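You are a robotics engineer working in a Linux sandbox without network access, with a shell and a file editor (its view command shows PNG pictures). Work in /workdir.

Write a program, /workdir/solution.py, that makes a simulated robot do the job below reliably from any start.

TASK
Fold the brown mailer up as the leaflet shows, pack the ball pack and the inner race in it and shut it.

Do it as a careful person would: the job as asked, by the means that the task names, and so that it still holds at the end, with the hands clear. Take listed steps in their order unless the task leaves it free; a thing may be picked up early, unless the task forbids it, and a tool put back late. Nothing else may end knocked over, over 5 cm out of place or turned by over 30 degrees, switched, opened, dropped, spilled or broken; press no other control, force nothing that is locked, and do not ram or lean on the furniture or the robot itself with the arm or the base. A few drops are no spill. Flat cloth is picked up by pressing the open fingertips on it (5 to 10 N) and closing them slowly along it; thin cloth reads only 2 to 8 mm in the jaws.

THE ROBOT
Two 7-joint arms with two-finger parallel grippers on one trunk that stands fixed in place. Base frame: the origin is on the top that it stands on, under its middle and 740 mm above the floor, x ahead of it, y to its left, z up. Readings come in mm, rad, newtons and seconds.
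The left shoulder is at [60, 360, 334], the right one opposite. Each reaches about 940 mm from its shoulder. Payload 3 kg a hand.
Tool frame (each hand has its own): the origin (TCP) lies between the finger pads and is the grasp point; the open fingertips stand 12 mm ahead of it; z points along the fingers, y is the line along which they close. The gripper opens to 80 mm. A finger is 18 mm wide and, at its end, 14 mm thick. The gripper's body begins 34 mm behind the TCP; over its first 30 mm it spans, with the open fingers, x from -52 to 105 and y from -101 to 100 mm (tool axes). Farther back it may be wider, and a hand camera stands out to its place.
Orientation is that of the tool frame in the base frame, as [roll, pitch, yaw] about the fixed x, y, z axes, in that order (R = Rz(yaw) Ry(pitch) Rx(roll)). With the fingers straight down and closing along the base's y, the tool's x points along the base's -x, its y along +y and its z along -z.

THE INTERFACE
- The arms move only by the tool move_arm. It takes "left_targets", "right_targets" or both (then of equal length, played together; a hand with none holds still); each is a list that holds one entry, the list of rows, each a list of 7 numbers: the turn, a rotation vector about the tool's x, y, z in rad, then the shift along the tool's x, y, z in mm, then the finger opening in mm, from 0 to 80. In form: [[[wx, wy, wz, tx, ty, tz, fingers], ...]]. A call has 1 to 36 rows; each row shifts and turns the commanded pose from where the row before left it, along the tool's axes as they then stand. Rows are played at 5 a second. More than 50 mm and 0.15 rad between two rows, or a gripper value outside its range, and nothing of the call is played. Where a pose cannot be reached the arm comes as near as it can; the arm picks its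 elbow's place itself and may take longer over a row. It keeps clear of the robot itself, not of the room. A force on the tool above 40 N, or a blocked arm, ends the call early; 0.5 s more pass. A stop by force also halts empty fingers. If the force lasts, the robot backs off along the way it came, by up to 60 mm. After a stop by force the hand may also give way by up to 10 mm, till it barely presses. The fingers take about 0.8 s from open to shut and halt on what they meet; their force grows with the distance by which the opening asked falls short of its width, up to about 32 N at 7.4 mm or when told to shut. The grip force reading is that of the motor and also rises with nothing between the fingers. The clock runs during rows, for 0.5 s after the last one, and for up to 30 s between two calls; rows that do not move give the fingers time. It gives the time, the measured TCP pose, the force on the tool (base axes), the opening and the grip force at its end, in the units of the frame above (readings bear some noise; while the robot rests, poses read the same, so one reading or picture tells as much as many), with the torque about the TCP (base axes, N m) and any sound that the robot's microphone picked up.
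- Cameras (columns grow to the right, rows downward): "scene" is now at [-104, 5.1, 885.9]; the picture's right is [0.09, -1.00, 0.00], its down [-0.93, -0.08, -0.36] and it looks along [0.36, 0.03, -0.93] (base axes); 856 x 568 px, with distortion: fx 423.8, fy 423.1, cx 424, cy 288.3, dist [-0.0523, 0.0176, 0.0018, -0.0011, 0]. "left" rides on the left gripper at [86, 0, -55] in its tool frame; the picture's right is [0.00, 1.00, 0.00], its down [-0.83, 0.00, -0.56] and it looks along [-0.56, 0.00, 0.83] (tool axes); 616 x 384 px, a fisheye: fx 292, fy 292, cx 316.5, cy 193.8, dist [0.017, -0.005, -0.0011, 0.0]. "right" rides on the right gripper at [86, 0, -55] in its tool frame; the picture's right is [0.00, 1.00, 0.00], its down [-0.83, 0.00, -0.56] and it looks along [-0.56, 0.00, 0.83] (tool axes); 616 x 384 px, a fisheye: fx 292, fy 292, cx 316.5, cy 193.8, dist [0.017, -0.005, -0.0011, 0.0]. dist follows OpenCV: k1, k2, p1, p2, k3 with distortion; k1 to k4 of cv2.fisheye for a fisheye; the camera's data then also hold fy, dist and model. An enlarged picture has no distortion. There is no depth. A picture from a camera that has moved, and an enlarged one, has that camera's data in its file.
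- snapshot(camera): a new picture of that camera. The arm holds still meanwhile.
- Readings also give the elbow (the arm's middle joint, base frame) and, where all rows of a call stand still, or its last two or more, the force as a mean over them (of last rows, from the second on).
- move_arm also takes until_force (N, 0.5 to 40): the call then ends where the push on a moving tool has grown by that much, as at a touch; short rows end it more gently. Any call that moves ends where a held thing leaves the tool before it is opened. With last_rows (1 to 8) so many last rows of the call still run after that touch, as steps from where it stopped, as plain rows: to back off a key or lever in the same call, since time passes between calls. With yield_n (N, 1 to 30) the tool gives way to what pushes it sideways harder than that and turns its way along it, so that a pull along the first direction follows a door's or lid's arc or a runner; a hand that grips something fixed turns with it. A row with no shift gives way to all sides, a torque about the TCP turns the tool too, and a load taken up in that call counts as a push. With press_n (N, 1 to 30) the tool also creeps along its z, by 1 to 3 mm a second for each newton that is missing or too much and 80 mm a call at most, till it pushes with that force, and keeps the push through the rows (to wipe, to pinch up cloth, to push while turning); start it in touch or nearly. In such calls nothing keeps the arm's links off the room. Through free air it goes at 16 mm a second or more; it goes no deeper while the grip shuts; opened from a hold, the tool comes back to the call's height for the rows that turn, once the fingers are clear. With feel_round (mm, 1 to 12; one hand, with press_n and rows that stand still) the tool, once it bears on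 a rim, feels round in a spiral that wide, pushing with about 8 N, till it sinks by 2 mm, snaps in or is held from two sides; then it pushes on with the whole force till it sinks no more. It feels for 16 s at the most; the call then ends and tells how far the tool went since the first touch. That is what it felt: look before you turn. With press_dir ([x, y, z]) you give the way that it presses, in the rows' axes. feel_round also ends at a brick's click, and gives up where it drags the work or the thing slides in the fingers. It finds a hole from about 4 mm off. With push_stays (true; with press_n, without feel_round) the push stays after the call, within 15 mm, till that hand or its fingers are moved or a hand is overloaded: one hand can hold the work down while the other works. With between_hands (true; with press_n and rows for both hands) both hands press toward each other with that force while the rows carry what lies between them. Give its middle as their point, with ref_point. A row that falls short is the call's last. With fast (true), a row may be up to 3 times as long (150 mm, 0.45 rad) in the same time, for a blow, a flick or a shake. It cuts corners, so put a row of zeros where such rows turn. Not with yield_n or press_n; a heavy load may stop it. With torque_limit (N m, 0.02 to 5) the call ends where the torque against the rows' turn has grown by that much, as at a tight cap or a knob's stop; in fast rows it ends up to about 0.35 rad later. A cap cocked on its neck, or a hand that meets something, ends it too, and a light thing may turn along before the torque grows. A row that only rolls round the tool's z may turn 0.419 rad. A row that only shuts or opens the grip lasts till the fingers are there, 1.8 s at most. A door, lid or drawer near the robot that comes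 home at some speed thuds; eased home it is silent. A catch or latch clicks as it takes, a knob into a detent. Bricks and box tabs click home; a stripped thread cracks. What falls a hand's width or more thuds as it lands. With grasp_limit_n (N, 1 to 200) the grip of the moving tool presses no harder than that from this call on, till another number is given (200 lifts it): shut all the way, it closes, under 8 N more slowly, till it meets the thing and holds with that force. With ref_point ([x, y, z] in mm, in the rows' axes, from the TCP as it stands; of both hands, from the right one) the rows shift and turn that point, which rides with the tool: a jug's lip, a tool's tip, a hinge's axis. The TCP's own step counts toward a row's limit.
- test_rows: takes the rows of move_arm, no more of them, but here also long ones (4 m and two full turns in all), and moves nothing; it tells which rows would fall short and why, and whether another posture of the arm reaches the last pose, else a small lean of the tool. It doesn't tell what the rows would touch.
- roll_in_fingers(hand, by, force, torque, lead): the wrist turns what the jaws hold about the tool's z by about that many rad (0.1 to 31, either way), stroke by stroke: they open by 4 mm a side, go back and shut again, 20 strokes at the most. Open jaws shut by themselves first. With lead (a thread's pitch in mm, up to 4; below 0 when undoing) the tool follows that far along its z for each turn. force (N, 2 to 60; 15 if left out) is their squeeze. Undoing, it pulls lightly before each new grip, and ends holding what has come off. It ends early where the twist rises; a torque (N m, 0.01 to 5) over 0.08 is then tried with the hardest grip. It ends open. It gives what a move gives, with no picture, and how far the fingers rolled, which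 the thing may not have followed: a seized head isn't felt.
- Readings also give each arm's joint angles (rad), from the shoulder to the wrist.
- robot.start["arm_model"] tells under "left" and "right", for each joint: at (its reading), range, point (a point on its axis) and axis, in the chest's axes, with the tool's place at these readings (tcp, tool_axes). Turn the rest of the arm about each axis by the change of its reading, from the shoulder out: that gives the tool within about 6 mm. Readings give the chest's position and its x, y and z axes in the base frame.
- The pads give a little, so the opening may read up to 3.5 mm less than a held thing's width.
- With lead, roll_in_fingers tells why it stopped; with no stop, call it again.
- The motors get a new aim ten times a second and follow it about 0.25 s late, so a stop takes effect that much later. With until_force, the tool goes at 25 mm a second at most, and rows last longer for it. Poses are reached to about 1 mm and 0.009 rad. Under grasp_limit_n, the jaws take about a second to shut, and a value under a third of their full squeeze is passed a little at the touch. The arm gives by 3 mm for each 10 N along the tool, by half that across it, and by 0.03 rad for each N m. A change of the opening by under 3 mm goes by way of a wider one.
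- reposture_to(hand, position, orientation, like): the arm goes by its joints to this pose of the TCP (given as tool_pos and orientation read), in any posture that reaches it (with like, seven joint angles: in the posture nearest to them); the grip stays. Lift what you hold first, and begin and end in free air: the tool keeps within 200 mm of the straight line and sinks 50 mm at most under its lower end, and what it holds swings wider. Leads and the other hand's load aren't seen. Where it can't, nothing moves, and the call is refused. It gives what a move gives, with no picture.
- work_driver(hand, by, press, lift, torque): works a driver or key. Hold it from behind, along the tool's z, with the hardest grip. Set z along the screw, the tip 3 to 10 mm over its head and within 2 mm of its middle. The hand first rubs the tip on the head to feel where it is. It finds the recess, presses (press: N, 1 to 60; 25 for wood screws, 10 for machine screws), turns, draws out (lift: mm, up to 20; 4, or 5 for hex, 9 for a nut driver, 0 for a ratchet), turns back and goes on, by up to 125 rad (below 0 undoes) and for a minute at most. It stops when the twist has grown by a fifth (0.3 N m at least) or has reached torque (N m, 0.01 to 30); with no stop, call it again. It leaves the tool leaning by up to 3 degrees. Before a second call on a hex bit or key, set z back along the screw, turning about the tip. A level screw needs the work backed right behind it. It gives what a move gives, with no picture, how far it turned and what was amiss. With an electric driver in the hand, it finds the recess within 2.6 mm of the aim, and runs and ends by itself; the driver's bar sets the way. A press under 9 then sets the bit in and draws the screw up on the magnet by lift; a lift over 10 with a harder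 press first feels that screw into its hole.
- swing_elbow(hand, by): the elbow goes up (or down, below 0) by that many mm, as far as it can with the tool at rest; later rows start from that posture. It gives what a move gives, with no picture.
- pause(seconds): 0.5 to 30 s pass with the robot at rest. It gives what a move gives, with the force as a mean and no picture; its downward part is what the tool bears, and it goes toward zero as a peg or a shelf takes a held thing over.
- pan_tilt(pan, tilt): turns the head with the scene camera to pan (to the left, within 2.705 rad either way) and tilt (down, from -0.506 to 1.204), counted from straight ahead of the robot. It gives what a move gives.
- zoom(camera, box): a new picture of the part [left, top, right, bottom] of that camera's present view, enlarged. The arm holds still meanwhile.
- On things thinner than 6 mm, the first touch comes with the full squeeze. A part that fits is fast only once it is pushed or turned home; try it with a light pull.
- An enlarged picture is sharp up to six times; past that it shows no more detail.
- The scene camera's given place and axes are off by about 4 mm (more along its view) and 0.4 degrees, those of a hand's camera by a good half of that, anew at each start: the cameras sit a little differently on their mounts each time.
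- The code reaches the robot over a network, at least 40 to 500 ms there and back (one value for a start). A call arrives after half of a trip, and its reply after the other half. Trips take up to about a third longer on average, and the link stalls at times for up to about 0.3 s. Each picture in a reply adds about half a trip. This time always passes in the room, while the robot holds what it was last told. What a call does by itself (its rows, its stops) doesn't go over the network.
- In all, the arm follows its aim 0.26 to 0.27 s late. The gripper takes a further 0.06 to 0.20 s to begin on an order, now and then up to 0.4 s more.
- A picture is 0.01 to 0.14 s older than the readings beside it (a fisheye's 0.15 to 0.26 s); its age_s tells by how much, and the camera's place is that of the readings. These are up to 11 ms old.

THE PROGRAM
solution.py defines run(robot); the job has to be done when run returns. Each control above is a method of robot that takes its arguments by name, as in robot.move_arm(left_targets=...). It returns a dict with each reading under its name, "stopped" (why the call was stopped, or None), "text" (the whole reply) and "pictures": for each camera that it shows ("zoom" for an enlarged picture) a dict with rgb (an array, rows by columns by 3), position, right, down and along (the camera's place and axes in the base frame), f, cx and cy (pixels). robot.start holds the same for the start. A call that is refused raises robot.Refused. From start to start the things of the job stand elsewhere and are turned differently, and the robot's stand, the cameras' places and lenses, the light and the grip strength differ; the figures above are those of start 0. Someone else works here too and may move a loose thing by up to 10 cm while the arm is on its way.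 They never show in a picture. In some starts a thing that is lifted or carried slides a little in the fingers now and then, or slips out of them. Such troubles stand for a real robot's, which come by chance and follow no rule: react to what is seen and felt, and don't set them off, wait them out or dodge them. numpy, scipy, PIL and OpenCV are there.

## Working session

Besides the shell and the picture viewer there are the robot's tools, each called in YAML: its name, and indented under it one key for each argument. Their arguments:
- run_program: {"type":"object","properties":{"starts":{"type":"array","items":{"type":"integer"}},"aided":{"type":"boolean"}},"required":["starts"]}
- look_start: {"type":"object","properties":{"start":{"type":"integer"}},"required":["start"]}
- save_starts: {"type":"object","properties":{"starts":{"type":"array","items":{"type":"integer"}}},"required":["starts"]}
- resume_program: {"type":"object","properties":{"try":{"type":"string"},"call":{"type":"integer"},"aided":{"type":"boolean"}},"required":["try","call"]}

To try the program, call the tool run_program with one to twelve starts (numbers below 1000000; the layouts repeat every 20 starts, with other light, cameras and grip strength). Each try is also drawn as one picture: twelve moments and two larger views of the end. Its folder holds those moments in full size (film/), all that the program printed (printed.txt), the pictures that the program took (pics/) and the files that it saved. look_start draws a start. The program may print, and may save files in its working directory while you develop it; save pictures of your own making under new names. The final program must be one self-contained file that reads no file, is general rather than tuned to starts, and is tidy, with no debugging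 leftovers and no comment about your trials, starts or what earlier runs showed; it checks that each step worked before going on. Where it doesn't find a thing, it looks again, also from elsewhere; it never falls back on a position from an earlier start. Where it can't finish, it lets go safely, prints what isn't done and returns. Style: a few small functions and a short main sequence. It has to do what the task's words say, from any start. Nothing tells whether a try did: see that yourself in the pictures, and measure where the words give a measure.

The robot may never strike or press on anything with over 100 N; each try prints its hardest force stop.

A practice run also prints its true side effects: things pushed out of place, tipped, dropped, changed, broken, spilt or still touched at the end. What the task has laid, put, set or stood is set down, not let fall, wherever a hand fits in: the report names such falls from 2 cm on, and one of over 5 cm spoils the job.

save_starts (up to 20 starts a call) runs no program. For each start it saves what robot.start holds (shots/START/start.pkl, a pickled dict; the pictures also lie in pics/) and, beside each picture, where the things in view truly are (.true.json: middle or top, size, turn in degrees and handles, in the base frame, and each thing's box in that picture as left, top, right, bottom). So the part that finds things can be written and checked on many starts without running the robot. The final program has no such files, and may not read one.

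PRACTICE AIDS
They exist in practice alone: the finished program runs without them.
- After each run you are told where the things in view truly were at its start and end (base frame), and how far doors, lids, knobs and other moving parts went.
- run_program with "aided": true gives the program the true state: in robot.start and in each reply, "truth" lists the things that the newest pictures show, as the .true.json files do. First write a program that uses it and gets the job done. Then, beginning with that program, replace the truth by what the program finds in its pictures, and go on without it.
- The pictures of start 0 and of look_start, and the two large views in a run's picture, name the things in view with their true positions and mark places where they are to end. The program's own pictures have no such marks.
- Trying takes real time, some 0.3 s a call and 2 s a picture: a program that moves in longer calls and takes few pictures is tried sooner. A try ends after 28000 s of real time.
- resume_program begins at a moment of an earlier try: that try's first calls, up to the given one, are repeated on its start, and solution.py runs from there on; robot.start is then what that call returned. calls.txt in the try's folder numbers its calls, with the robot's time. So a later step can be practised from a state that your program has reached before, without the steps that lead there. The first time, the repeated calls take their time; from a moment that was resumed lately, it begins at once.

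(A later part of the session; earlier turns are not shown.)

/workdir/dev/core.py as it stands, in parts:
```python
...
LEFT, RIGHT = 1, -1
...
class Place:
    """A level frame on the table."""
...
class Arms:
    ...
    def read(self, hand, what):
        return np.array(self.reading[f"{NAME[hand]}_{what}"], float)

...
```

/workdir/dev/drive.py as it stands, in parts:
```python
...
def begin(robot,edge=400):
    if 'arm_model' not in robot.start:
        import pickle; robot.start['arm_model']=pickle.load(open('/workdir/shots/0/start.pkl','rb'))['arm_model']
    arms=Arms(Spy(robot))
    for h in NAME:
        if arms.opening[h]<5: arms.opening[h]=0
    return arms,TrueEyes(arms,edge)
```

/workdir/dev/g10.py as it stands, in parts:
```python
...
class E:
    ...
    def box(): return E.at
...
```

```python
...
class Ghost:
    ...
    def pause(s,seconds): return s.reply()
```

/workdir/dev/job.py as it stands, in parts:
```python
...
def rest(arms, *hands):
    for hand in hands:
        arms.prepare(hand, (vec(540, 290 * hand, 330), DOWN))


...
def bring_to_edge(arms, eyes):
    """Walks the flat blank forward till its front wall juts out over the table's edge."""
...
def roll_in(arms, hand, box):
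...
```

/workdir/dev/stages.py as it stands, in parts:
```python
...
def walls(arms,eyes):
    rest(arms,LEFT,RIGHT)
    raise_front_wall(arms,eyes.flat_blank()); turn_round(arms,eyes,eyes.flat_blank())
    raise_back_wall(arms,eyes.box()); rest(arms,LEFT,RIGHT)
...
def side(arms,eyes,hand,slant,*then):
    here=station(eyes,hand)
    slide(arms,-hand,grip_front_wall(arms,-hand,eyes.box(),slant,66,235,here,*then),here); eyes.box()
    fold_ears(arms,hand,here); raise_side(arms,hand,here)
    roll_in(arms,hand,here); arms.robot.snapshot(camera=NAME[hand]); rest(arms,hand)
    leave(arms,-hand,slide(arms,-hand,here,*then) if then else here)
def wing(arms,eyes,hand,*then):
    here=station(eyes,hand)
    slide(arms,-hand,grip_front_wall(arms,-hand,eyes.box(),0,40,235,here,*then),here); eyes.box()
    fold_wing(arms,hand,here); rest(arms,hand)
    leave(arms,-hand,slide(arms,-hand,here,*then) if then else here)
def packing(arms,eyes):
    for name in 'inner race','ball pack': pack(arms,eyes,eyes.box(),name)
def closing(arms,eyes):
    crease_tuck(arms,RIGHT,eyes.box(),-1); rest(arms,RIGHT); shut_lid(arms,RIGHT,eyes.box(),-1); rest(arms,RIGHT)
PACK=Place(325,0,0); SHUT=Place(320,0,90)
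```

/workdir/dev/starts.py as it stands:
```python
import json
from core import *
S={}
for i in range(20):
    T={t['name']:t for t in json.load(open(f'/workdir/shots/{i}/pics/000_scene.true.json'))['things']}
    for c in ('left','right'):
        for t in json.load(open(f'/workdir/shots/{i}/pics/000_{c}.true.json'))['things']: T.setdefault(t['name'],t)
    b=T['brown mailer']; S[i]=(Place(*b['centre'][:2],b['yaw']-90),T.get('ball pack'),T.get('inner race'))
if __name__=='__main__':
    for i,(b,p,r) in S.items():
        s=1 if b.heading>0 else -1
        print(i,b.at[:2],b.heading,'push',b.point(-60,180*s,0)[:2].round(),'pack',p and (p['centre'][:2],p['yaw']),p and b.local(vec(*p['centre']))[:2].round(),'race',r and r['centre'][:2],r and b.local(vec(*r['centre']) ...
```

```bash
cd /workdir/dev; cat stages.py drive.py vision.py; cat lg.sh
```

```text
from drive import *
def angle(arms,name,default=-1): return lib.truth(arms.robot.snapshot(camera='scene')).get(name,{}).get('now',default)
def walls(arms,eyes):
    rest(arms,LEFT,RIGHT)
    raise_front_wall(arms,eyes.flat_blank()); turn_round(arms,eyes,eyes.flat_blank())
    raise_back_wall(arms,eyes.box()); rest(arms,LEFT,RIGHT)
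def leave(arms,hand,box):
    let_go(arms,hand,40,130); arms.go(hand,*way_out(box,hand,arms.aim[hand][1])); rest(arms,hand)
def side(arms,eyes,hand,slant,*then):
    here=station(eyes,hand)
    slide(arms,-hand,grip_front_wall(arms,-hand,eyes.box(),slant,66,235,here,*then),here); eyes.box()
    fold_ears(arms,hand,here); raise_side(arms,hand,here)
    roll_in(arms,hand,here); arms.robot.snapshot(camera=NAME[hand]); rest(arms,hand)
    leave(arms,-hand,slide(arms,-hand,here,*then) if then else here)
def wing(arms,eyes,hand,*then):
    here=station(eyes,hand)
    slide(arms,-hand,grip_front_wall(arms,-hand,eyes.box(),0,40,235,here,*then),here); eyes.box()
    fold_wing(arms,hand,here); rest(arms,hand)
    leave(arms,-hand,slide(arms,-hand,here,*then) if then else here)
def packing(arms,eyes):
    for name in 'inner race','ball pack': pack(arms,eyes,eyes.box(),name)
def closing(arms,eyes):
    crease_tuck(arms,RIGHT,eyes.box(),-1); rest(arms,RIGHT); shut_lid(arms,RIGHT,eyes.box(),-1); rest(arms,RIGHT)
PACK=Place(325,0,0); SHUT=Place(320,0,90)
import sys,os,traceback; sys.path.insert(0,'/workdir/dev')
from job import *
import job, core, lib
np.set_printoptions(precision=1,suppress=True,linewidth=200)
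class Spy:
    """logs each call"""
    chunk=0
    def __init__(s,robot,level=1): s.r=robot; s.start=robot.start; s.n=0; s.Refused=robot.Refused; s.level=level; s.last=robot.start
    def __getattr__(s,name):
        f=getattr(s.r,name)
        def call(**kw):
            keys=[k for k in kw if k.endswith('_targets')]
            if name=='move_arm' and s.chunk and len(kw[keys[0]][0])>s.chunk and 'press_n' not in kw and 'until_force' not in kw:
                for i in range(0,len(kw[keys[0]][0]),s.chunk):
                    r=call(**{**kw,**{k:[kw[k][0][i:i+s.chunk]] for k in keys}})
                    if r['stopped']: break
                return r
            r=f(**kw); s.n+=1; s.last=r
            st=[x.name for x in traceback.extract_stack() if x.filename.endswith('job.py')]; ln=[x.lineno for x in traceback.extract_stack() if x.filename.endswith('job.py')]
            hs=[h for h in ('left','right') if h+'_targets' in kw or kw.get('hand')==h]
            t=' '.join('%s p%s F%s g%.1f %s'%(h[0],np.round(r[h+'_tool_pos'],1).tolist(),str(np.round(r[h+'_force']).astype(int).tolist())+('T%.2f'%np.linalg.norm(r[h+'_wrist_torque']) if np.linalg.norm(r.get(h+'_wrist_torque',0))>0.15 else ''),r[h+'_finger_gap'],np.round(r[h+'_joint angles'],1).tolist() if name!='move_arm' else '') for h in hs).replace(', ',',')
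            txt=r.get('text','') or ''; snd=[l[:200] for l in txt.split('\n') if l.strip() and not l.startswith(('time','left_','right_','chest','head pan','stopped','truth','{','[',' ','left joints','right joints','stops so far')) and name!='snapshot']
            with open('log.txt','a') as o: print(s.n,'%.0f'%r.get('time',0),name[:4],'%s:%s'%(st[-1][:12],ln[-1]) if st else '',t,(r.get('stopped') or '')[:75],*snd,'|',brief(r),file=o)
            return r
        return call
SH={'front wall':'F','back wall':'B','lid':'L','tuck':'T','tuck flap':'T','front ear':'fe','back ear':'be','outer wall':'o','wall top':'t','inner wall':'i','lid wing':'w'}
def brief(r):
    T=lib.truth(r); out=[]
    for n,t in T.items():
        if 'now' in t and abs(t['now'])>=2.5:
            w=n.split(); out.append((w[0][0]+SH.get(' '.join(w[1:]),n) if w[0] in('left','right') else SH.get(n,n))+'%.0f'%t['now'])
    b=T.get('base')
    return ' '.join(out)+(' @%.0f,%.0f,%.0f y%.0f t%.0f'%(*b['centre'],b['yaw']%360,b['tilt']) if b else '')
EDGE={}
class TrueEyes:
    def __init__(s,arms,edge=400): s.arms=arms; s.edge=edge
    def flat_blank(s):
        r=s.arms.robot.snapshot(camera='scene'); B=lib.fitbox(r) if max([abs(t.get('now',0)) for t in lib.truth(r).values()])<3 else lib.truebox(r)
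        return Place(B.o[0],B.o[1],np.degrees(np.arctan2(B.R[1,0],B.R[0,0])))
    def item(s,name):
        t=lib.truth(s.arms.robot.snapshot(camera='scene'))[name]; return Place(*t['centre'][:2],t['yaw'])
    def box(s): return s.flat_blank().turned(180)

def begin(robot,edge=400):
    if 'arm_model' not in robot.start:
        import pickle; robot.start['arm_model']=pickle.load(open('/workdir/shots/0/start.pkl','rb'))['arm_model']
    arms=Arms(Spy(robot))
    for h in NAME:
        if arms.opening[h]<5: arms.opening[h]=0
    return arms,TrueEyes(arms,edge)
from core import *


def project(picture, points):
    """Where points of the base frame lie in a picture."""
    x, y, z = np.moveaxis((points - vec(*picture["position"])) @ np.transpose([picture[a] for a in ("right", "down", "along")]), -1, 0)
    k = picture.get("dist", np.zeros(5))
    if picture.get("model") == "fisheye":
        r = np.hypot(x, y) + 1e-9
        t = np.arctan2(r, z)
        u, v = np.stack([x, y]) * t / r * np.polyval([*k[::-1], 1], t * t)
    else:
        x, y = x / z, y / z
        r2 = x * x + y * y
        gain = 1 + k[0] * r2 + k[1] * r2 ** 2
        u, v = x * gain + 2 * k[2] * x * y + k[3] * (r2 + 2 * x * x), y * gain + k[2] * (r2 + 2 * y * y) + 2 * k[3] * x * y
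    return np.stack([u * picture["f"] + picture["cx"], v * picture.get("fy", picture["f"]) + picture["cy"]], -1)


def top_view(picture, xs, ys, z=0):
    """The picture laid on a level plane; rows follow xs, columns ys."""
    pixels = project(picture, np.stack(np.meshgrid(xs, ys, [z], indexing="ij"), -1)[:, :, 0]).astype(np.float32)
    return cv2.remap(picture["rgb"], pixels, None, cv2.INTER_LINEAR).astype(np.float32)


def mirrored(half):
    return half + [(x, -y) for x, y in half[::-1]]


def card_panels():
    """name: (parent, the way it juts out, its crease's distance that way, outline). x points from the front wall to the lid."""
    panels = {"base": (None, X, 0, mirrored([(-56.5, 93), (56.5, 93)])),
              "front": ("base", -X, 56.5, mirrored([(-56.5, 90), (-122.5, 90)])),
              "back": ("base", X, 56.5, mirrored([(56.5, 90), (121.5, 90)])),
              "lid": ("back", X, 121.5, mirrored([(121.5, 82.5), (232, 82.5)])),
              "tuck": ("lid", X, 232, mirrored([(232, 77.5), (270, 77.5), (285, 71), (291, 56)]))}
    ear = [(60, 89.5), (60, 143), (104, 143), (119, 118), (120, 89.5)]
    sides = {"front ear": ("front", 89.5, [(-x, y) for x, y in ear]), "back ear": ("back", 89.5, ear),
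             "outer": ("base", 93, [(-58.5, 93), (-58.5, 158), (58.5, 158), (58.5, 93)]),
             "top": ("outer", 158, [(-56, 158), (-56, 165), (56, 165), (56, 158)]),
             "inner": ("top", 165, [(-54, 165), (-51.5, 230), (51.5, 230), (54, 165)]),
             "wing": ("lid", 82.5, [(125, 82.5), (127, 97), (134, 112), (149, 128), (171, 138), (206, 138), (226, 88)])}
    for side in NAME:
        for name, (parent, crease, outline) in sides.items():
            panels[name, side] = (parent if parent in panels else (parent, side), side * Y, crease, [(x, side * y) for x, y in outline])
    return panels


PANELS = card_panels()


def card_outlines(box, folds):
    """The panels' corners in the base frame; folds gives the creases' angles."""
    frames, outlines = {None: (box.at + 1.5 * Z, box.axes)}, []
    for name, (parent, way, crease, outline) in PANELS.items():
        origin, axes = frames[parent]
        turn = axes @ rot(vec(way[1], -way[0], 0), folds[name]) if name in folds else axes
        frames[name] = origin + (axes - turn) @ way * crease, turn
        outlines.append(frames[name][0] + outline @ turn[:, :2].T)
    return outlines


def balanced(picture):
    """The picture's colours, with the grey table as 1, 1, 1."""
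    table = top_view(picture, np.arange(60, 380, 8), np.arange(-330, 330, 8)).reshape(-1, 3)
    table = table[table.min(1) > 8]
    table = table[table.sum(1) < np.percentile(table.sum(1), 35)]
    return picture["rgb"].astype(np.float32) / np.median(table, 0)


def cardness(picture):
    """1 where the picture is brown, -1 where it is not."""
    red, _, blue = np.moveaxis(cv2.GaussianBlur(balanced(picture), (0, 0), 0.7), 2, 0)
    return np.clip(((red - blue) / (red + blue + 0.2) - 0.12) / 0.06, -1, 1)


def silhouette(picture, box, folds):
    shape = np.zeros(picture["rgb"].shape[:2], np.uint8)
    for outline in card_outlines(box, folds):
        way = np.linspace(outline, np.roll(outline, -1, 0), 3, endpoint=False, axis=1).reshape(-1, 3)
        cv2.fillPoly(shape, [np.round(16 * project(picture, way)).astype(np.int32)], 255, cv2.LINE_AA, 4)
    return shape


def fit_card(picture, box, folds, free=(), reach=8):
    """The place, and the angles of the free creases, that cover the brown best. Also how much of the two agrees."""
    brown = cardness(picture)

    def state(v):
        return Place(box.at[0] + v[0], box.at[1] + v[1], box.heading + v[2] / 2), {**folds, **{n: folds[n] + a for n, a in zip(free, v[3:])}}

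    def cost(v):
        return -cv2.multiply(brown, silhouette(picture, *state(v)), dtype=cv2.CV_32F).sum() / 255

    best = np.zeros(3 + len(free))
    for size in reach, 2:
        simplex = best + np.vstack([0 * best, size * np.eye(len(best))])
        best = minimize(cost, best, method="Nelder-Mead", options={"initial_simplex": simplex, "xatol": 0.15, "fatol": 5}).x
    inside = silhouette(picture, *state(best)) > 127
    return *state(best), (brown[inside] > 0).mean()


def find_blank(picture):
    """Looks for the flat blank all over the table."""
    xs, ys = np.arange(-200, 700, 6), np.arange(-600, 600, 6)
    brown = top_view({**picture, "rgb": cardness(picture)}, xs, ys)
    found = []
    for heading in range(0, 360, 6):
        shape = np.zeros((105, 105), np.float32)
        for outline in card_outlines(Place(312, 312, heading), {}):
            cv2.fillPoly(shape, [np.round(outline[:, 1::-1] / 6).astype(np.int32)], 1)
        _, score, _, (column, row) = cv2.minMaxLoc(cv2.filter2D(brown, -1, shape))
        found.append((score, xs[row], ys[column], heading))
    return Place(*max(found)[1:])


def find_edge(picture):
    """The x of the table's front edge: where the dark top gives way to the lighter floor."""
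    xs, ys = np.arange(350, 460), np.arange(-330, 330, 4)
    light = np.log(top_view(picture, xs, ys).mean(2) + 5)
    clear = top_view({**picture, "rgb": cardness(picture)}, xs, ys)[:-1] < 0
    step = np.diff(cv2.GaussianBlur(light, (0, 0), 1.5), axis=0) * clear
    return xs[np.argmax(np.clip(step, -0.08, 0.08).sum(1))] + 0.5
#!/bin/bash
# lg.sh [from] [to] : log of the newest run (Q=1 keeps joint angles)
d=${D:-$(ls -d /workdir/runs/* | tail -1)}; echo $d; sed -n "${1:-1},${2:-\$}p" $d/log.txt | { [ -n "$Q" ] && cat || sed 's/ \[[-0-9.,]*\]//'; } | sed 's/stopped in //; s/the force on the tool//; s/ move / /; s/  */ /g' | cut -c1-260
```

```bash
cd /workdir; cat > solution.py <<'E'
import sys; sys.path.insert(0,'/workdir/dev')
from stages import *
def run(robot):
    arms,eyes=begin(robot)
    try:
        rest(arms,LEFT,RIGHT); bring_to_edge(arms,eyes); walls(arms,eyes)
        side(arms,eyes,LEFT,35); side(arms,eyes,RIGHT,0,PACK)
        packing(arms,eyes)
        wing(arms,eyes,RIGHT); wing(arms,eyes,LEFT,Place(320,0,0),SHUT)
        arms.robot.chunk=8
        closing(arms,eyes)
        arms.robot.pause(seconds=3)
    except Failed as e: print('FAILED',e)
    eyes.box()
E
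cd dev; python - <<'E'
import re
s=open('stages.py').read()
s=s.replace("    roll_in(arms,hand,here); arms.robot.snapshot","    arms.robot.chunk=6; roll_in(arms,hand,here); arms.robot.chunk=0; arms.robot.snapshot")
open('stages.py','w').write(s)
E
cat ghost.py | head -80; cat g10.py
```

```text
"""kinematic dry run: min-norm arm tracking, clearances, choice of postures"""
from kin import *
from post import family
import traceback
def step(h,q,p,R):
    for i in range(8):
        F=frames(h,q); e=np.r_[(p-F[-1][:3,3])/300,Rot.from_matrix(R@F[-1][:3,:3].T).as_rotvec()]
        if abs(e).max()<1e-3: break
        J=jac(h,F); q=q+J.T@np.linalg.solve(J@J.T+1e-4*np.eye(6),e)
    return q,abs(e).max()*300
def spheres(h,q):
    F=frames(h,q); o=[T[:3,3] for T in F]; S=[]
    seg=lambda a,b,r,n:[(*(a+(b-a)*t),r) for t in np.linspace(0,1,n)]
    S+=seg(o[1],o[2],65,4)[1:]+[(*(o[3]+s*35*F[3][:3,2]),65) for s in(-1,1)]
    k=o[4]-384*F[4][:3,2]; S+=seg(k,o[4]-200*F[4][:3,2],60,3)+seg(o[4]-200*F[4][:3,2]+70*F[4][:3,1],o[4]+70*F[4][:3,1],48,4)+[(*o[4],55)]
    S+=seg(o[6]-35*F[6][:3,2],o[6]+90*F[6][:3,2],48,3); T=F[-1]
    S+=[(*(T@[x,y,z,1])[:3],r) for x,y,z,r in[(0,-78,-62,28),(0,78,-62,28),(0,-30,-65,30),(0,30,-65,30),(94,0,-66,24),(-35,0,-63,22),(0,0,-8,18)]]
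    return A(S)
def clear(h,q):
    S=spheres(h,q); P,r=S[:,:3],S[:,3]; c={}
    c['wall']=(535-abs(P[:,1])-r).min(); c['mast']=(np.hypot(P[:,0],P[:,1])-55-r).min(); c['leaflet']=np.maximum(P[:,0]+96-r,P[:,2]-r-400).min()
    c['table']=np.maximum(P[:-7,2]-r[:-7],P[:-7,0]-r[:-7]-412).min()
    for b in HANDS:
        d=P[5:]-BASE[b]; d[:,2]-=np.clip(d[:,2],0,333); c['base'+b[0]]=(np.linalg.norm(d,axis=1)-r[5:]-85).min()
    m=np.minimum(q-LO,HI-q); c['q%d'%(m.argmin()+1)]=m.min()*150-10
    return c
def apart(qs):
    a,b=spheres('left',qs['left']),spheres('right',qs['right']); return (np.linalg.norm(a[:,None,:3]-b[:,:3],axis=2)-a[:,None,3]-b[:,3]).min()
START=pickle.load(open('/workdir/shots/0/start.pkl','rb'))
import core
CH={n:core.Chain(START,h) for h,n in core.NAME.items()}
def where():
    st=[x for x in traceback.extract_stack() if x.filename.endswith('job.py')]; return '/'.join('%s:%d'%(x.name[:10],x.lineno) for x in st[-2:])
class Track:
    lim=15; was={}; quiet=False
    def __init__(s): s.q={h:A(START[h+'_joint angles']) for h in HANDS}; s.bad={}; s.worst={}
    def note(s,h,err=0):
        o='left' if h=='right' else 'right'; c={k:v.min() for k,v in CH[h].gaps(s.q[h][None],CH[o].balls(s.q[o][None])).items()}; c['err']=100-err*50
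        for k,v in c.items():
            if v<s.lim: s.bad[h[0]+' '+k]=min(s.bad.get(h[0]+' '+k,99),round(v))
    def row(s,h,p,R): s.q[h],err=step(h,s.q[h],p,R); s.note(h,err)
    def joint_way(s,h,p,R,like):
        q0=s.q[h]; q1,err=step(h,A(like),p,R); P0=fk(h,q0)[0]; out=[]; dev=0
        for t in np.linspace(0,1,15)[1:]:
            s.q[h]=q0+(q1-q0)*t; s.note(h,err); out.append(fk(h,s.q[h])); dev=max(dev,np.linalg.norm(out[-1][0]-P0-(p-P0)*t))
        if dev>70: s.bad['astray']=round(dev)
        return out
    def fill(s,r):
        for k,v in s.bad.items():
            if k!='astray' and v<s.worst.get(k,(99,))[0]: s.worst[k]=(v,where().split('/')[-1])
        bad=s.bad; s.bad={k:v for k,v in bad.items() if v<s.was.get(k,99)-4}; s.was=bad
        if s.bad and not s.quiet: print('  [arm]',where(),s.bad,{h[0]:s.q[h].round(1).tolist() for h in HANDS if any(k[0]==h[0] for k in s.bad)})
        s.bad={}
        r.update({h+'_joint angles':s.q[h] for h in HANDS}); r['arm_model']=START['arm_model']; r['chest position']=START['chest position']; return r
class Ghost:
    thick=3
    class Refused(Exception): pass
    def __init__(s):
        s.T=Track(); s.cmd={h:fk(h,s.T.q[h]) for h in HANDS}; s.gap={h:80 for h in HANDS}; s.start=s.reply()
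    def reply(s,why=None):
        r={'stopped':why,'text':'','pictures':{},'time':0}
        for h in HANDS: r.update({h+'_tool_pos':s.cmd[h][0],h+'_orientation':Rot.from_matrix(s.cmd[h][1]).as_euler('xyz'),h+'_force':np.zeros(3),h+'_wrist_torque':np.zeros(3),h+'_finger_gap':max(s.gap[h],s.thick)})
        return s.T.fill(r)
    def move_arm(s,left_targets=None,right_targets=None,until_force=None,**kw):
        rows={h:t[0] for h,t in (('left',left_targets),('right',right_targets)) if t}; n=len(next(iter(rows.values())))
        for k in range(n//2 if until_force else n):
            for h in rows:
                r=A(rows[h][k]); p,R=s.cmd[h]; s.cmd[h]=(p+R@r[3:6],R@Rot.from_rotvec(r[:3]).as_matrix()); s.gap[h]=r[6]; s.T.row(h,*s.cmd[h])
        return s.reply('as much as was asked' if until_force else None)
    def reposture_to(s,hand,position,orientation,like=None):
        s.cmd[hand]=(A(position),Rot.from_euler('xyz',orientation).as_matrix()); s.T.joint_way(hand,*s.cmd[hand],like); return s.reply()
    def snapshot(s,camera): return s.reply()
    def pause(s,seconds): return s.reply()
from stages import *
from ghost import Ghost,Track
import ghost,twin,vision,pickle
from starts import S
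from scipy.spatial import ConvexHull
edge=400; low=[]; cards=[]
def hand_pts(gap):
    P=[twin.HANDG[k] for k in('body','blackbox','camera','link7')]+[np.array(twin.FING[k])*[1,s,1]+[0,s*gap/2,0] for k in('tip','stem') for s in(1,-1)]
    return [np.array(p,float) for p in P]
row=Track.row
def spy(s,h,p,R):
    row(s,h,p,R)
    for P in hand_pts(G.gap[h]):
        W=P@R.T+p
        if W[:,2].min()<27:
            Q=(W[:,None]+np.linspace(0,1,9)[:,None,None,None]*(W[None]-W[:,None])).reshape(-1,3); Q=Q[Q[:,2]<27]
            low.append(Q[:,:2])
Track.row=spy
sl=job.slide
def slide2(arms,hand,box,*goals):
    for b in job.places(box,goals): cards.extend(o[:,:2] for o in vision.card_outlines(b,E.folds) if o[:,2].min()<20 and o[:,2].max()<30)
    return sl(arms,hand,box,*goals)
job.slide=slide2; import stages; stages.slide=slide2
class E:
    at=Place(edge-97,50,0); folds={'front':54}
    def box(): return E.at
    def flat_blank(): return Place(edge-70,0,3)
E.edge=edge
G=Ghost(); arms=Arms(G)
walls(arms,E); E.folds={'front':90,'back':90}; side(arms,E,LEFT,35); E.at=station(E,LEFT); E.folds[('outer',1)]=90; side(arms,E,RIGHT,0,PACK)
E.at=PACK; E.folds[('outer',-1)]=90; wing(arms,E,RIGHT); E.at=station(E,RIGHT); wing(arms,E,LEFT,Place(300,0,0),SHUT); E.at=SHUT; closing(arms,E)
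img=np.full((700,1100,3),255,np.uint8); px=lambda P:np.c_[550-P[:,1],600-P[:,0]].round().astype(np.int32)
for P in cards: cv2.fillPoly(img,[px(P)],(150,200,230))
for P in low:
    if len(P)>2: cv2.fillConvexPoly(img,cv2.convexHull(px(P)),(200,150,150))
cv2.line(img,(0,200),(1100,200),0); 
for y in(360,-360): cv2.circle(img,(550-y,540),80,0)
for v in range(-500,501,100): cv2.putText(img,str(v),(535-v,690),0,0.4,0); cv2.putText(img,str(v),(0,604-v),0,0.4,0)
for i,(b,p,r) in S.items():
    for t,rad in((p,33),(r,23)):
        if t: c=tuple(px(np.array([t['centre']]))[0].tolist()); cv2.circle(img,c,rad,(0,0,200)); cv2.putText(img,str(i),(c[0]-6,c[1]+4),0,0.4,0)
cv2.imwrite('../pics/m.png',img)
```

run_program:
  starts: [0,3,6,10]
  aided: true

```text
start 0: the program crashed; ended at 451 s after 157 calls; force stops 0; side effects: none; picture: runs/046_start0/film.png
truly, at the start (base frame, mm): brown mailer middle [230.0, -18.0, 2.0], turned 71.0 degrees; ball pack middle [259.0, 381.0, 10.0], turned 33.0 degrees; brown mailer inside top [226.0, -16.0, 3.0], turned 71.0 degrees; inner race middle [225.0, -296.0, 10.0], turned 119.0 degrees; brown mailer front wall middle [314.0, -46.0, 2.0], turned to 0.0 degrees (shut 90.0, open 0.0); brown mailer right front ear middle [350.0, 63.0, 2.0], turned to -0.0 degrees (shut 90.0, open 0.0); brown mailer left front ear middle [276.0, -155.0, 2.0], turned to -0.0 degrees (shut 90.0, open 0.0); brown mailer right inner wall middle [293.0, 169.0, 2.0], turned to 0.0 degrees (shut 90.0, open 0.0); brown mailer right wall top middle [282.0, 136.0, 2.0], turned to 0.0 degrees (shut 90.0, open 0.0)
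truly, at the end (base frame, mm): brown mailer middle [330.0, -1.0, 2.0], turned -87.0 degrees; ball pack middle [259.0, 381.0, 10.0], turned 33.0 degrees; brown mailer inside top [334.0, -1.0, 3.0], turned -87.0 degrees; inner race middle [318.0, -26.0, 13.0], turned 90.0 degrees; brown mailer right lid wing middle [392.0, -104.0, 122.0], turned to 0.2 degrees (shut 90.0, open 0.0); brown mailer left lid wing middle [380.0, 107.0, 122.0], turned to 0.4 degrees (shut 90.0, open 0.0); brown mailer tuck flap middle [386.0, 2.0, 205.0], turned to -0.0 degrees (shut 90.0, open 0.0); brown mailer right wall top middle [335.0, -91.0, 67.0], turned to 80.7 degrees (shut 90.0, open 0.0); brown mailer lid middle [386.0, 2.0, 122.0], turned to -0.3 degrees (shut 90.0, open 0.0); brown mailer left wall top middle [325.0, 89.0, 67.0], turned to 80.8 degrees (shut 90.0, open 0.0); brown mailer right back ear middle [366.0, -90.0, 32.0], turned to 89.5 degrees (shut 90.0, open 0.0); brown mailer right outer wall middle [335.0, -95.0, 34.0], turned to 89.6 degrees (shut 90.0, open 0.0); brown mailer right inner wall middle [335.0, -88.0, 36.0], turned to 98.6 degrees (shut 90.0, open 0.0); brown mailer left outer wall middle [325.0, 92.0, 34.0], turned to 89.6 degrees (shut 90.0, open 0.0); brown mailer left inner wall middle [326.0, 85.0, 36.0], turned to 98.5 degrees (shut 90.0, open 0.0); brown mailer left front ear middle [294.0, 87.0, 33.0], turned to 89.5 degrees (shut 90.0, open 0.0)
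truly, parts that move: brown mailer front wall turns from 90 (shut) to 0 (open) degrees: 0 at the start, 0 to 109.1 on the way, 89.2 at the end; brown mailer right front ear turns from 90 (shut) to 0 (open) degrees: -0 at the start, -0 to 158.5 on the way, 89.5 at the end; brown mailer left front ear turns from 90 (shut) to 0 (open) degrees: -0 at the start, -0 to 158.2 on the way, 89.5 at the end; brown mailer right inner wall turns from 90 (shut) to 0 (open) degrees: 0 at the start, 0 to 111.1 on the way, 98.6 at the end; brown mailer right wall top turns from 90 (shut) to 0 (open) degrees: 0 at the start, -0.5 to 98.5 on the way, 80.7 at the end; brown mailer left outer wall turns from 90 (shut) to 0 (open) degrees: -0 at the start, -0 to 90.4 on the way, 89.6 at the end; brown mailer left wall top turns from 90 (shut) to 0 (open) degrees: 0 at the start, -0.2 to 94.1 on the way, 80.8 at the end; brown mailer left inner wall turns from 90 (shut) to 0 (open) degrees: 0 at the start, 0 to 109.7 on the way, 98.5 at the end
Traceback (most recent call last):
  File "solution.py", line 8, in run
    packing(arms,eyes)
    ~~~~~~~^^^^^^^^^^^
  File "/workdir/dev/stages.py", line 21, in packing
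    for name in 'inner race','ball pack': pack(arms,eyes,eyes.box(),name)
                                          ~~~~^^^^^^^^^^^^^^^^^^^^^^^^^^^
  File "/workdir/dev/job.py", line 239, in pack
    arms.prepare(hand, *way)
    ~~~~~~~~~~~~^^^^^^^^^^^^
  File "/workdir/dev/core.py", line 219, in prepare
    self.reading = self.robot.reposture_to(
                   ~~~~~~~~~~~~~~~~~~~~~~~^
  File "/workdir/dev/drive.py", line 18, in call
    r=f(**kw); s.n+=1; s.last=r
Refused: it found no way there; nothing moved

start 3: the program crashed; ended at 380 s after 147 calls; force stops 0; side effects: none; picture: runs/046_start3/film.png
truly, at the start (base frame, mm): brown mailer middle [206.0, 7.0, 2.0], turned 107.0 degrees; ball pack middle [224.0, 314.0, 10.0], turned 16.0 degrees; brown mailer inside top [202.0, 5.0, 3.0], turned 107.0 degrees; inner race middle [174.0, -260.0, 10.0], turned -65.0 degrees; brown mailer right front ear middle [255.0, 143.0, 2.0], turned to -0.0 degrees (shut 90.0, open 0.0); brown mailer left front ear middle [324.0, -77.0, 2.0], turned to -0.0 degrees (shut 90.0, open 0.0)
truly, at the end (base frame, mm): brown mailer middle [326.0, -1.0, 2.0], turned -89.0 degrees; ball pack middle [224.0, 314.0, 10.0], turned 16.0 degrees; brown mailer inside top [330.0, -1.0, 3.0], turned -89.0 degrees; inner race middle [174.0, -260.0, 10.0], turned -66.0 degrees; brown mailer right lid wing middle [383.0, -107.0, 122.0], turned to 0.3 degrees (shut 90.0, open 0.0); brown mailer left lid wing middle [380.0, 105.0, 122.0], turned to 0.8 degrees (shut 90.0, open 0.0); brown mailer tuck flap middle [381.0, -1.0, 205.0], turned to -0.1 degrees (shut 90.0, open 0.0); brown mailer lid middle [382.0, -1.0, 122.0], turned to -0.3 degrees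 (shut 90.0, open 0.0); brown mailer right wall top middle [327.0, -92.0, 67.0], turned to 82.3 degrees (shut 90.0, open 0.0); brown mailer left wall top middle [325.0, 89.0, 67.0], turned to 80.5 degrees (shut 90.0, open 0.0); brown mailer right back ear middle [358.0, -91.0, 32.0], turned to 89.5 degrees (shut 90.0, open 0.0); brown mailer right outer wall middle [327.0, -95.0, 34.0], turned to 89.6 degrees (shut 90.0, open 0.0); brown mailer right inner wall middle [327.0, -88.0, 35.0], turned to 97.0 degrees (shut 90.0, open 0.0); brown mailer left outer wall middle [325.0, 92.0, 34.0], turned to 89.6 degrees (shut 90.0, open 0.0); brown mailer left inner wall middle [325.0, 85.0, 36.0], turned to 98.8 degrees (shut 90.0, open 0.0); brown mailer left front ear middle [293.0, 88.0, 33.0], turned to 89.5 degrees (shut 90.0, open 0.0)
truly, parts that move: brown mailer right front ear turns from 90 (shut) to 0 (open) degrees: -0 at the start, -0 to 162.1 on the way, 89.5 at the end; brown mailer left front ear turns from 90 (shut) to 0 (open) degrees: -0 at the start, -0 to 157.4 on the way, 89.5 at the end; brown mailer left inner wall turns from 90 (shut) to 0 (open) degrees: 0 at the start, 0 to 110.5 on the way, 98.8 at the end; brown mailer right outer wall turns from 90 (shut) to 0 (open) degrees: -0 at the start, -0.3 to 90.4 on the way, 89.6 at the end; brown mailer right wall top turns from 90 (shut) to 0 (open) degrees: 0 at the start, -0.5 to 98.6 on the way, 82.3 at the end; brown mailer right inner wall turns from 90 (shut) to 0 (open) degrees: 0 at the start, 0 to 111.1 on the way, 97 at the end; brown mailer front wall turns from 90 (shut) to 0 (open) degrees: 0 at the start, 0 to 108 on the way, 89.4 at the end; brown mailer right back ear turns from 90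 (shut) to 0 (open) degrees: 0 at the start, -21.6 to 157 on the way, 89.5 at the end
Traceback (most recent call last):
  File "solution.py", line 8, in run
    packing(arms,eyes)
    ~~~~~~~^^^^^^^^^^^
  File "/workdir/dev/stages.py", line 21, in packing
    for name in 'inner race','ball pack': pack(arms,eyes,eyes.box(),name)
                                          ~~~~^^^^^^^^^^^^^^^^^^^^^^^^^^^
  File "/workdir/dev/job.py", line 239, in pack
    arms.prepare(hand, *way)
    ~~~~~~~~~~~~^^^^^^^^^^^^
  File "/workdir/dev/core.py", line 219, in prepare
    self.reading = self.robot.reposture_to(
                   ~~~~~~~~~~~~~~~~~~~~~~~^
  File "/workdir/dev/drive.py", line 18, in call
    r=f(**kw); s.n+=1; s.last=r
Refused: it found no way there; nothing moved

start 6: the program ran to its end; ended at 389 s after 144 calls; force stops 1, the hardest at 40 N; side effects: none; picture: runs/046_start6/film.png
truly, at the start (base frame, mm): brown mailer middle [247.0, 30.0, 2.0], turned 111.0 degrees; ball pack middle [303.0, 393.0, 10.0], turned -104.0 degrees; brown mailer inside top [243.0, 29.0, 3.0], turned 111.0 degrees; inner race middle [257.0, -361.0, 10.0], turned -69.0 degrees; brown mailer left front ear middle [370.0, -46.0, 2.0], turned to -0.0 degrees (shut 90.0, open 0.0); brown mailer right front ear middle [288.0, 169.0, 2.0], turned to -0.0 degrees (shut 90.0, open 0.0); brown mailer left inner wall middle [317.0, -154.0, 2.0], turned to 0.0 degrees (shut 90.0, open 0.0); brown mailer left wall top middle [304.0, -121.0, 2.0], turned to 0.0 degrees (shut 90.0, open 0.0)
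truly, at the end (base frame, mm): brown mailer middle [327.0, 0.0, 2.0], turned -90.0 degrees; ball pack middle [303.0, 393.0, 10.0], turned -104.0 degrees; brown mailer inside top [331.0, 0.0, 3.0], turned -90.0 degrees; inner race middle [257.0, -361.0, 10.0], turned -69.0 degrees; brown mailer right wall top middle [327.0, -90.0, 67.0], turned to 82.4 degrees (shut 90.0, open 0.0); brown mailer right lid wing middle [386.0, -106.0, 122.0], turned to 0.1 degrees (shut 90.0, open 0.0); brown mailer right outer wall middle [327.0, -94.0, 34.0], turned to 89.6 degrees (shut 90.0, open 0.0); brown mailer right inner wall middle [327.0, -87.0, 35.0], turned to 96.9 degrees (shut 90.0, open 0.0); brown mailer right back ear middle [359.0, -90.0, 33.0], turned to 89.5 degrees (shut 90.0, open 0.0); brown mailer tuck flap middle [387.0, 0.0, 205.0], turned to -0.0 degrees (shut 90.0, open 0.0); brown mailer front wall middle [270.0, 0.0, 34.0], turned to 89.1 degrees (shut 90.0, open 0.0); brown mailer lid middle [386.0, 0.0, 121.0], turned to 0.2 degrees (shut 90.0, open 0.0); brown mailer back wall middle [384.0, 0.0, 34.0], turned to 88.8 degrees (shut 90.0, open 0.0)
truly, parts that move: brown mailer left front ear turns from 90 (shut) to 0 (open) degrees: -0 at the start, -0 to 155.7 on the way, 89.5 at the end; brown mailer right front ear turns from 90 (shut) to 0 (open) degrees: -0 at the start, -0 to 154.6 on the way, 89.5 at the end; brown mailer left inner wall turns from 90 (shut) to 0 (open) degrees: 0 at the start, 0 to 109.7 on the way, 97.9 at the end; brown mailer left wall top turns from 90 (shut) to 0 (open) degrees: 0 at the start, -0.1 to 88.1 on the way, 81.4 at the end; brown mailer right outer wall turns from 90 (shut) to 0 (open) degrees: -0 at the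 start, -0 to 90.4 on the way, 89.6 at the end; brown mailer right wall top turns from 90 (shut) to 0 (open) degrees: 0 at the start, -0.2 to 98.5 on the way, 82.4 at the end; brown mailer front wall turns from 90 (shut) to 0 (open) degrees: 0 at the start, 0 to 90.6 on the way, 89.1 at the end; brown mailer right inner wall turns from 90 (shut) to 0 (open) degrees: 0 at the start, 0 to 102.8 on the way, 96.9 at the end
FAILED out of reach

start 10: the program crashed; ended at 393 s after 147 calls; force stops 0; side effects: none; picture: runs/046_start10/film.png
truly, at the start (base frame, mm): brown mailer middle [232.0, 9.0, 2.0], turned 88.0 degrees; ball pack middle [139.0, 246.0, 10.0], turned -54.0 degrees; brown mailer inside top [228.0, 9.0, 3.0], turned 88.0 degrees; inner race middle [69.0, -221.0, 10.0], turned -97.0 degrees; brown mailer right front ear middle [323.0, 121.0, 2.0], turned to -0.0 degrees (shut 90.0, open 0.0); brown mailer left front ear middle [316.0, -108.0, 2.0], turned to -0.0 degrees (shut 90.0, open 0.0); brown mailer right inner wall middle [237.0, 206.0, 2.0], turned to 0.0 degrees (shut 90.0, open 0.0); brown mailer right wall top middle [236.0, 171.0, 2.0], turned to 0.0 degrees (shut 90.0, open 0.0); brown mailer right outer wall middle [235.0, 135.0, 2.0], turned to -0.0 degrees (shut 90.0, open 0.0); brown mailer front wall middle [320.0, 6.0, 2.0], turned to 0.0 degrees (shut 90.0, open 0.0)
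truly, at the end (base frame, mm): brown mailer middle [325.0, 1.0, 2.0], turned -90.0 degrees; ball pack middle [139.0, 246.0, 10.0], turned -54.0 degrees; brown mailer inside top [329.0, 1.0, 3.0], turned -90.0 degrees; inner race middle [69.0, -221.0, 10.0], turned -97.0 degrees; brown mailer left lid wing middle [392.0, 108.0, 121.0], turned to 0.5 degrees (shut 90.0, open 0.0); brown mailer right lid wing middle [393.0, -104.0, 121.0], turned to 0.2 degrees (shut 90.0, open 0.0); brown mailer tuck flap middle [400.0, 2.0, 204.0], turned to -0.0 degrees (shut 90.0, open 0.0); brown mailer lid middle [393.0, 2.0, 121.0], turned to 0.2 degrees (shut 90.0, open 0.0); brown mailer left wall top middle [324.0, 91.0, 67.0], turned to 79.7 degrees (shut 90.0, open 0.0); brown mailer right wall top middle [325.0, -89.0, 67.0], turned to 81.5 degrees (shut 90.0, open 0.0); brown mailer right back ear middle [360.0, -89.0, 35.0], turned to 89.5 degrees (shut 90.0, open 0.0); brown mailer left outer wall middle [324.0, 95.0, 34.0], turned to 89.6 degrees (shut 90.0, open 0.0); brown mailer right outer wall middle [325.0, -92.0, 34.0], turned to 89.6 degrees (shut 90.0, open 0.0); brown mailer left inner wall middle [324.0, 88.0, 36.0], turned to 99.5 degrees (shut 90.0, open 0.0); brown mailer right inner wall middle [325.0, -85.0, 36.0], turned to 97.8 degrees (shut 90.0, open 0.0); brown mailer left front ear middle [292.0, 91.0, 33.0], turned to 89.5 degrees (shut 90.0, open 0.0)
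truly, parts that move: brown mailer right front ear turns from 90 (shut) to 0 (open) degrees: -0 at the start, -0 to 153.4 on the way, 89.5 at the end; brown mailer left front ear turns from 90 (shut) to 0 (open) degrees: -0 at the start, -0 to 155.4 on the way, 89.5 at the end; brown mailer right inner wall turns from 90 (shut) to 0 (open) degrees: 0 at the start, 0 to 107.4 on the way, 97.8 at the end; brown mailer right wall top turns from 90 (shut) to 0 (open) degrees: 0 at the start, -0.5 to 91.3 on the way, 81.5 at the end; brown mailer right outer wall turns from 90 (shut) to 0 (open) degrees: -0 at the start, -0.3 to 90.4 on the way, 89.6 at the end; brown mailer front wall turns from 90 (shut) to 0 (open) degrees: 0 at the start, 0 to 108.6 on the way, 88.9 at the end; brown mailer left wall top turns from 90 (shut) to 0 (open) degrees: 0 at the start, -0.1 to 94.2 on the way, 79.7 at the end; brown mailer left inner wall turns from 90 (shut) to 0 (open) degrees: 0 at the start, 0 to 109.7 on the way, 99.5 at the end
Traceback (most recent call last):
  File "solution.py", line 8, in run
    packing(arms,eyes)
    ~~~~~~~^^^^^^^^^^^
  File "/workdir/dev/stages.py", line 21, in packing
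    for name in 'inner race','ball pack': pack(arms,eyes,eyes.box(),name)
                                          ~~~~^^^^^^^^^^^^^^^^^^^^^^^^^^^
  File "/workdir/dev/job.py", line 239, in pack
    arms.prepare(hand, *way)
    ~~~~~~~~~~~~^^^^^^^^^^^^
  File "/workdir/dev/core.py", line 219, in prepare
    self.reading = self.robot.reposture_to(
                   ~~~~~~~~~~~~~~~~~~~~~~~^
  File "/workdir/dev/drive.py", line 18, in call
    r=f(**kw); s.n+=1; s.last=r
Refused: it found no way there; nothing moved
```

```bash
cd /workdir; for s in 0 3 6 10; do echo == $s; grep -n -i "click" runs/046_start$s/log.txt | cut -c1-200; done; D=runs/046_start0 dev/lg.sh 140; D=runs/046_start6 Q=1 dev/lg.sh 138
```

```text
== 0
90:90 253 move roll_in:204 l p[389.1,95.9,41.0] F[0,1,13] g9.5  r p[270.3,-18.3,38.0] F[-4,-4,3] g2.7   heard: click, click | li100 lo90 lt80 lfe90 lbe90 F90 B85 @352,14,2 y242 t0
132:132 356 move roll_in:204 l p[270.6,19.3,38.6] F[-2,3,2]T0.17 g2.6  r p[390.2,-95.1,35.3] F[0,0,15] g9.2   heard: click, click | ri100 ro90 rfe90 rt81 lfe90 rbe90 li98 lo90 F89 lt81 B90 @353,-13,2 
== 3
91:91 233 move roll_in:204 l p[390.0,95.6,36.9] F[0,2,17] g9.3  r p[269.5,-17.4,38.5] F[-5,-2,6]T0.15 g2.1   heard: click, click | li100 lo90 lfe90 lt80 lbe90 F90 B84 @350,15,2 y242 t0
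132:132 328 move roll_in:204 l p[271.1,17.1,39.0] F[-3,5,2] g2.5  r p[390.3,-96.5,36.3] F[-2,-3,16]T0.15 g9.2   heard: click, click | ri99 ro90 rfe90 rt81 rbe90 lo90 F90 lt80 B91 @353,-15,2 y299 t0
== 6
86:86 232 move roll_in:204 l p[390.0,95.0,34.6] F[-2,0,14]T0.34 g9.5  r p[270.8,-16.4,41.8] F[-3,-4,7]T0.22 g2.8   heard: click, click | lo90 li100 lfe90 lt81 lbe90 F90 B84 @352,13,2 y242 t0
126:126 327 move roll_in:204 l p[272.0,17.8,38.5] F[-1,2,2]T0.21 g2.8  r p[390.2,-95.8,39.9] F[-2,-1,12] g9.4   heard: click, click | ri100 ro90 rfe90 rt80 lfe90 rbe90 li98 lo90 F89 lt81 B89 @354,-13,
== 10
132:132 339 move roll_in:204 l p[270.3,16.8,39.7] F[1,-2,1] g2.9  r p[389.7,-94.8,34.6] F[-3,2,12] g9.5   heard: click, click | ro90 ri99 rfe90 rt81 lfe90 rbe90 li100 lo90 F89 lt80 B84 @351,-13,2 y298
runs/046_start0
140 372 slide:104 l p[268.5,67.6,38.7] F[0,0,0]T0.23 g2.6 | li98 lo90 F89 lt81 B90 rfe90 ri99 rt81 ro90 rbe90 @325,0,2 y270 t0
141 374 let_go:111 l p[268.2,68.9,39.3] F[0,0,0] g39.6 | li98 lo90 lt81 F89 B90 rfe90 ri99 rt81 ro90 rbe90 @325,0,2 y270 t0
142 375 let_go:112 l p[266.8,69.6,129.7] F[1,0,0] g39.6 | lt81 li98 lo90 F89 B90 rt81 rfe90 ri99 ro90 @325,0,2 y270 t0
143 378 l p[385.0,1.3,320.6] F[0,0,0] g39.6 | lt81 rt81 B90 li98 rbe90 ri99 lo90 ro90 @325,0,2 y270 t0
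144 381 repo rest:8 l p[539.9,290.2,329.8] F[0,0,0] g39.6 | rt81 lt81 rbe90 ro90 lo90 ri99 li98 rfe90 @325,0,2 y270 t0
145 0 snap | rt81 lt81 rbe90 ro90 lo90 ri99 li98 B90 @325,0,2 y270 t0
146 0 snap pack:236 | rt81 lt81 rbe90 ro90 lo90 ri99 li98 B90 @325,0,2 y270 t0
147 414 repo pack:239 r p[315.5,-254.8,304.6] F[0,0,0] g40.3 | rt81 ro90 ri99 rbe90 F89 B90 lt81 lo90 @325,0,2 y270 t0
148 419 pack:240 r p[229.6,-293.8,19.2] F[0,-1,0] g80.2 | ro90 ri99 rt81 rbe90 F89 B90 li98 lt81 @325,0,2 y270 t0
149 421 pack:241 r p[229.5,-293.6,19.2] F[0,1,0] g44.5 | ro90 ri99 rt81 rbe90 F89 B90 li98 lt81 @325,0,2 y270 t0
150 427 pack:244 r p[314.3,-26.8,47.2] F[0,1,-1] g44.5 | F89 ri99 rt81 ro90 B90 rbe90 li98 lt81 lo90 @330,-1,2 y273 t0
151 429 pack:245 r p[314.1,-26.4,37.7] F[0,0,-1] g44.5 | F89 ri99 ro90 rt81 B90 rbe90 li98 lo90 lt81 @330,-1,2 y273 t0
152 431 pack:246 r p[314.1,-26.4,37.7] F[-1,0,-1] g52.4 | F89 ri99 ro90 rt81 B90 rbe90 li98 lo90 lt81 @330,-1,2 y273 t0
153 434 pack:247 r p[384.2,-1.2,320.1] F[0,0,0] g52.4 | rt81 lt81 B90 ri99 rbe90 li98 ro90 lo90 @330,-1,2 y273 t0
154 436 repo rest:8 r p[540.3,-291.4,329.8] F[1,0,0] g52.4 | rt81 lt81 rbe90 ro90 ri99 lo90 li98 B90 @330,-1,2 y273 t0
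155 0 snap | rt81 lt81 rbe90 ro90 ri99 lo90 li98 B90 @330,-1,2 y273 t0
156 0 snap pack:236 | rt81 lt81 rbe90 ro90 ri99 lo90 li98 B90 @330,-1,2 y273 t0
runs/046_start6
138 350 l p[386.6,0.4,320.2] F[0,0,-1] g39.9 | lt81 rt82 B89 rbe90 li98 ri97 lo90 ro90 @327,0,2 y270 t0
139 353 repo rest:8 l p[539.6,289.7,330.0] F[0,0,0] g39.9 [0.1,-0.2,0.0,2.3,-0.0,1.0,0.2] | rt82 lt81 rbe90 ro90 lo90 ri97 li98 rfe90 @327,0,2 y270 t0
140 0 snap | rt82 lt81 rbe90 ro90 lo90 ri97 li98 B89 @327,0,2 y270 t0
141 0 snap pack:236 | rt82 lt81 rbe90 ro90 lo90 ri97 li98 B89 @327,0,2 y270 t0
142 386 repo pack:239 l p[317.6,-254.2,305.2] F[0,0,0] g39.9 [0.8,0.3,0.4,1.9,-0.2,0.7,0.1] | rt82 ro90 ri97 rbe90 F89 B89 lt81 li98 @327,0,2 y270 t0
143 388 pack:240 l p[254.6,-357.6,120.7] F[1,0,1] g79.7 left hand out of reach, approached as far as the arm can: row 7 (row 7: the arm would meet the robot's body; short by 27.0 mm and 0.0 rad) | rt82 ro90 ri97 rbe90 F89 B89 @327,0,2 y270 t0
144 0 snap | rt82 ro90 ri97 rbe90 F89 B89 @327,0,2 y270 t0
```

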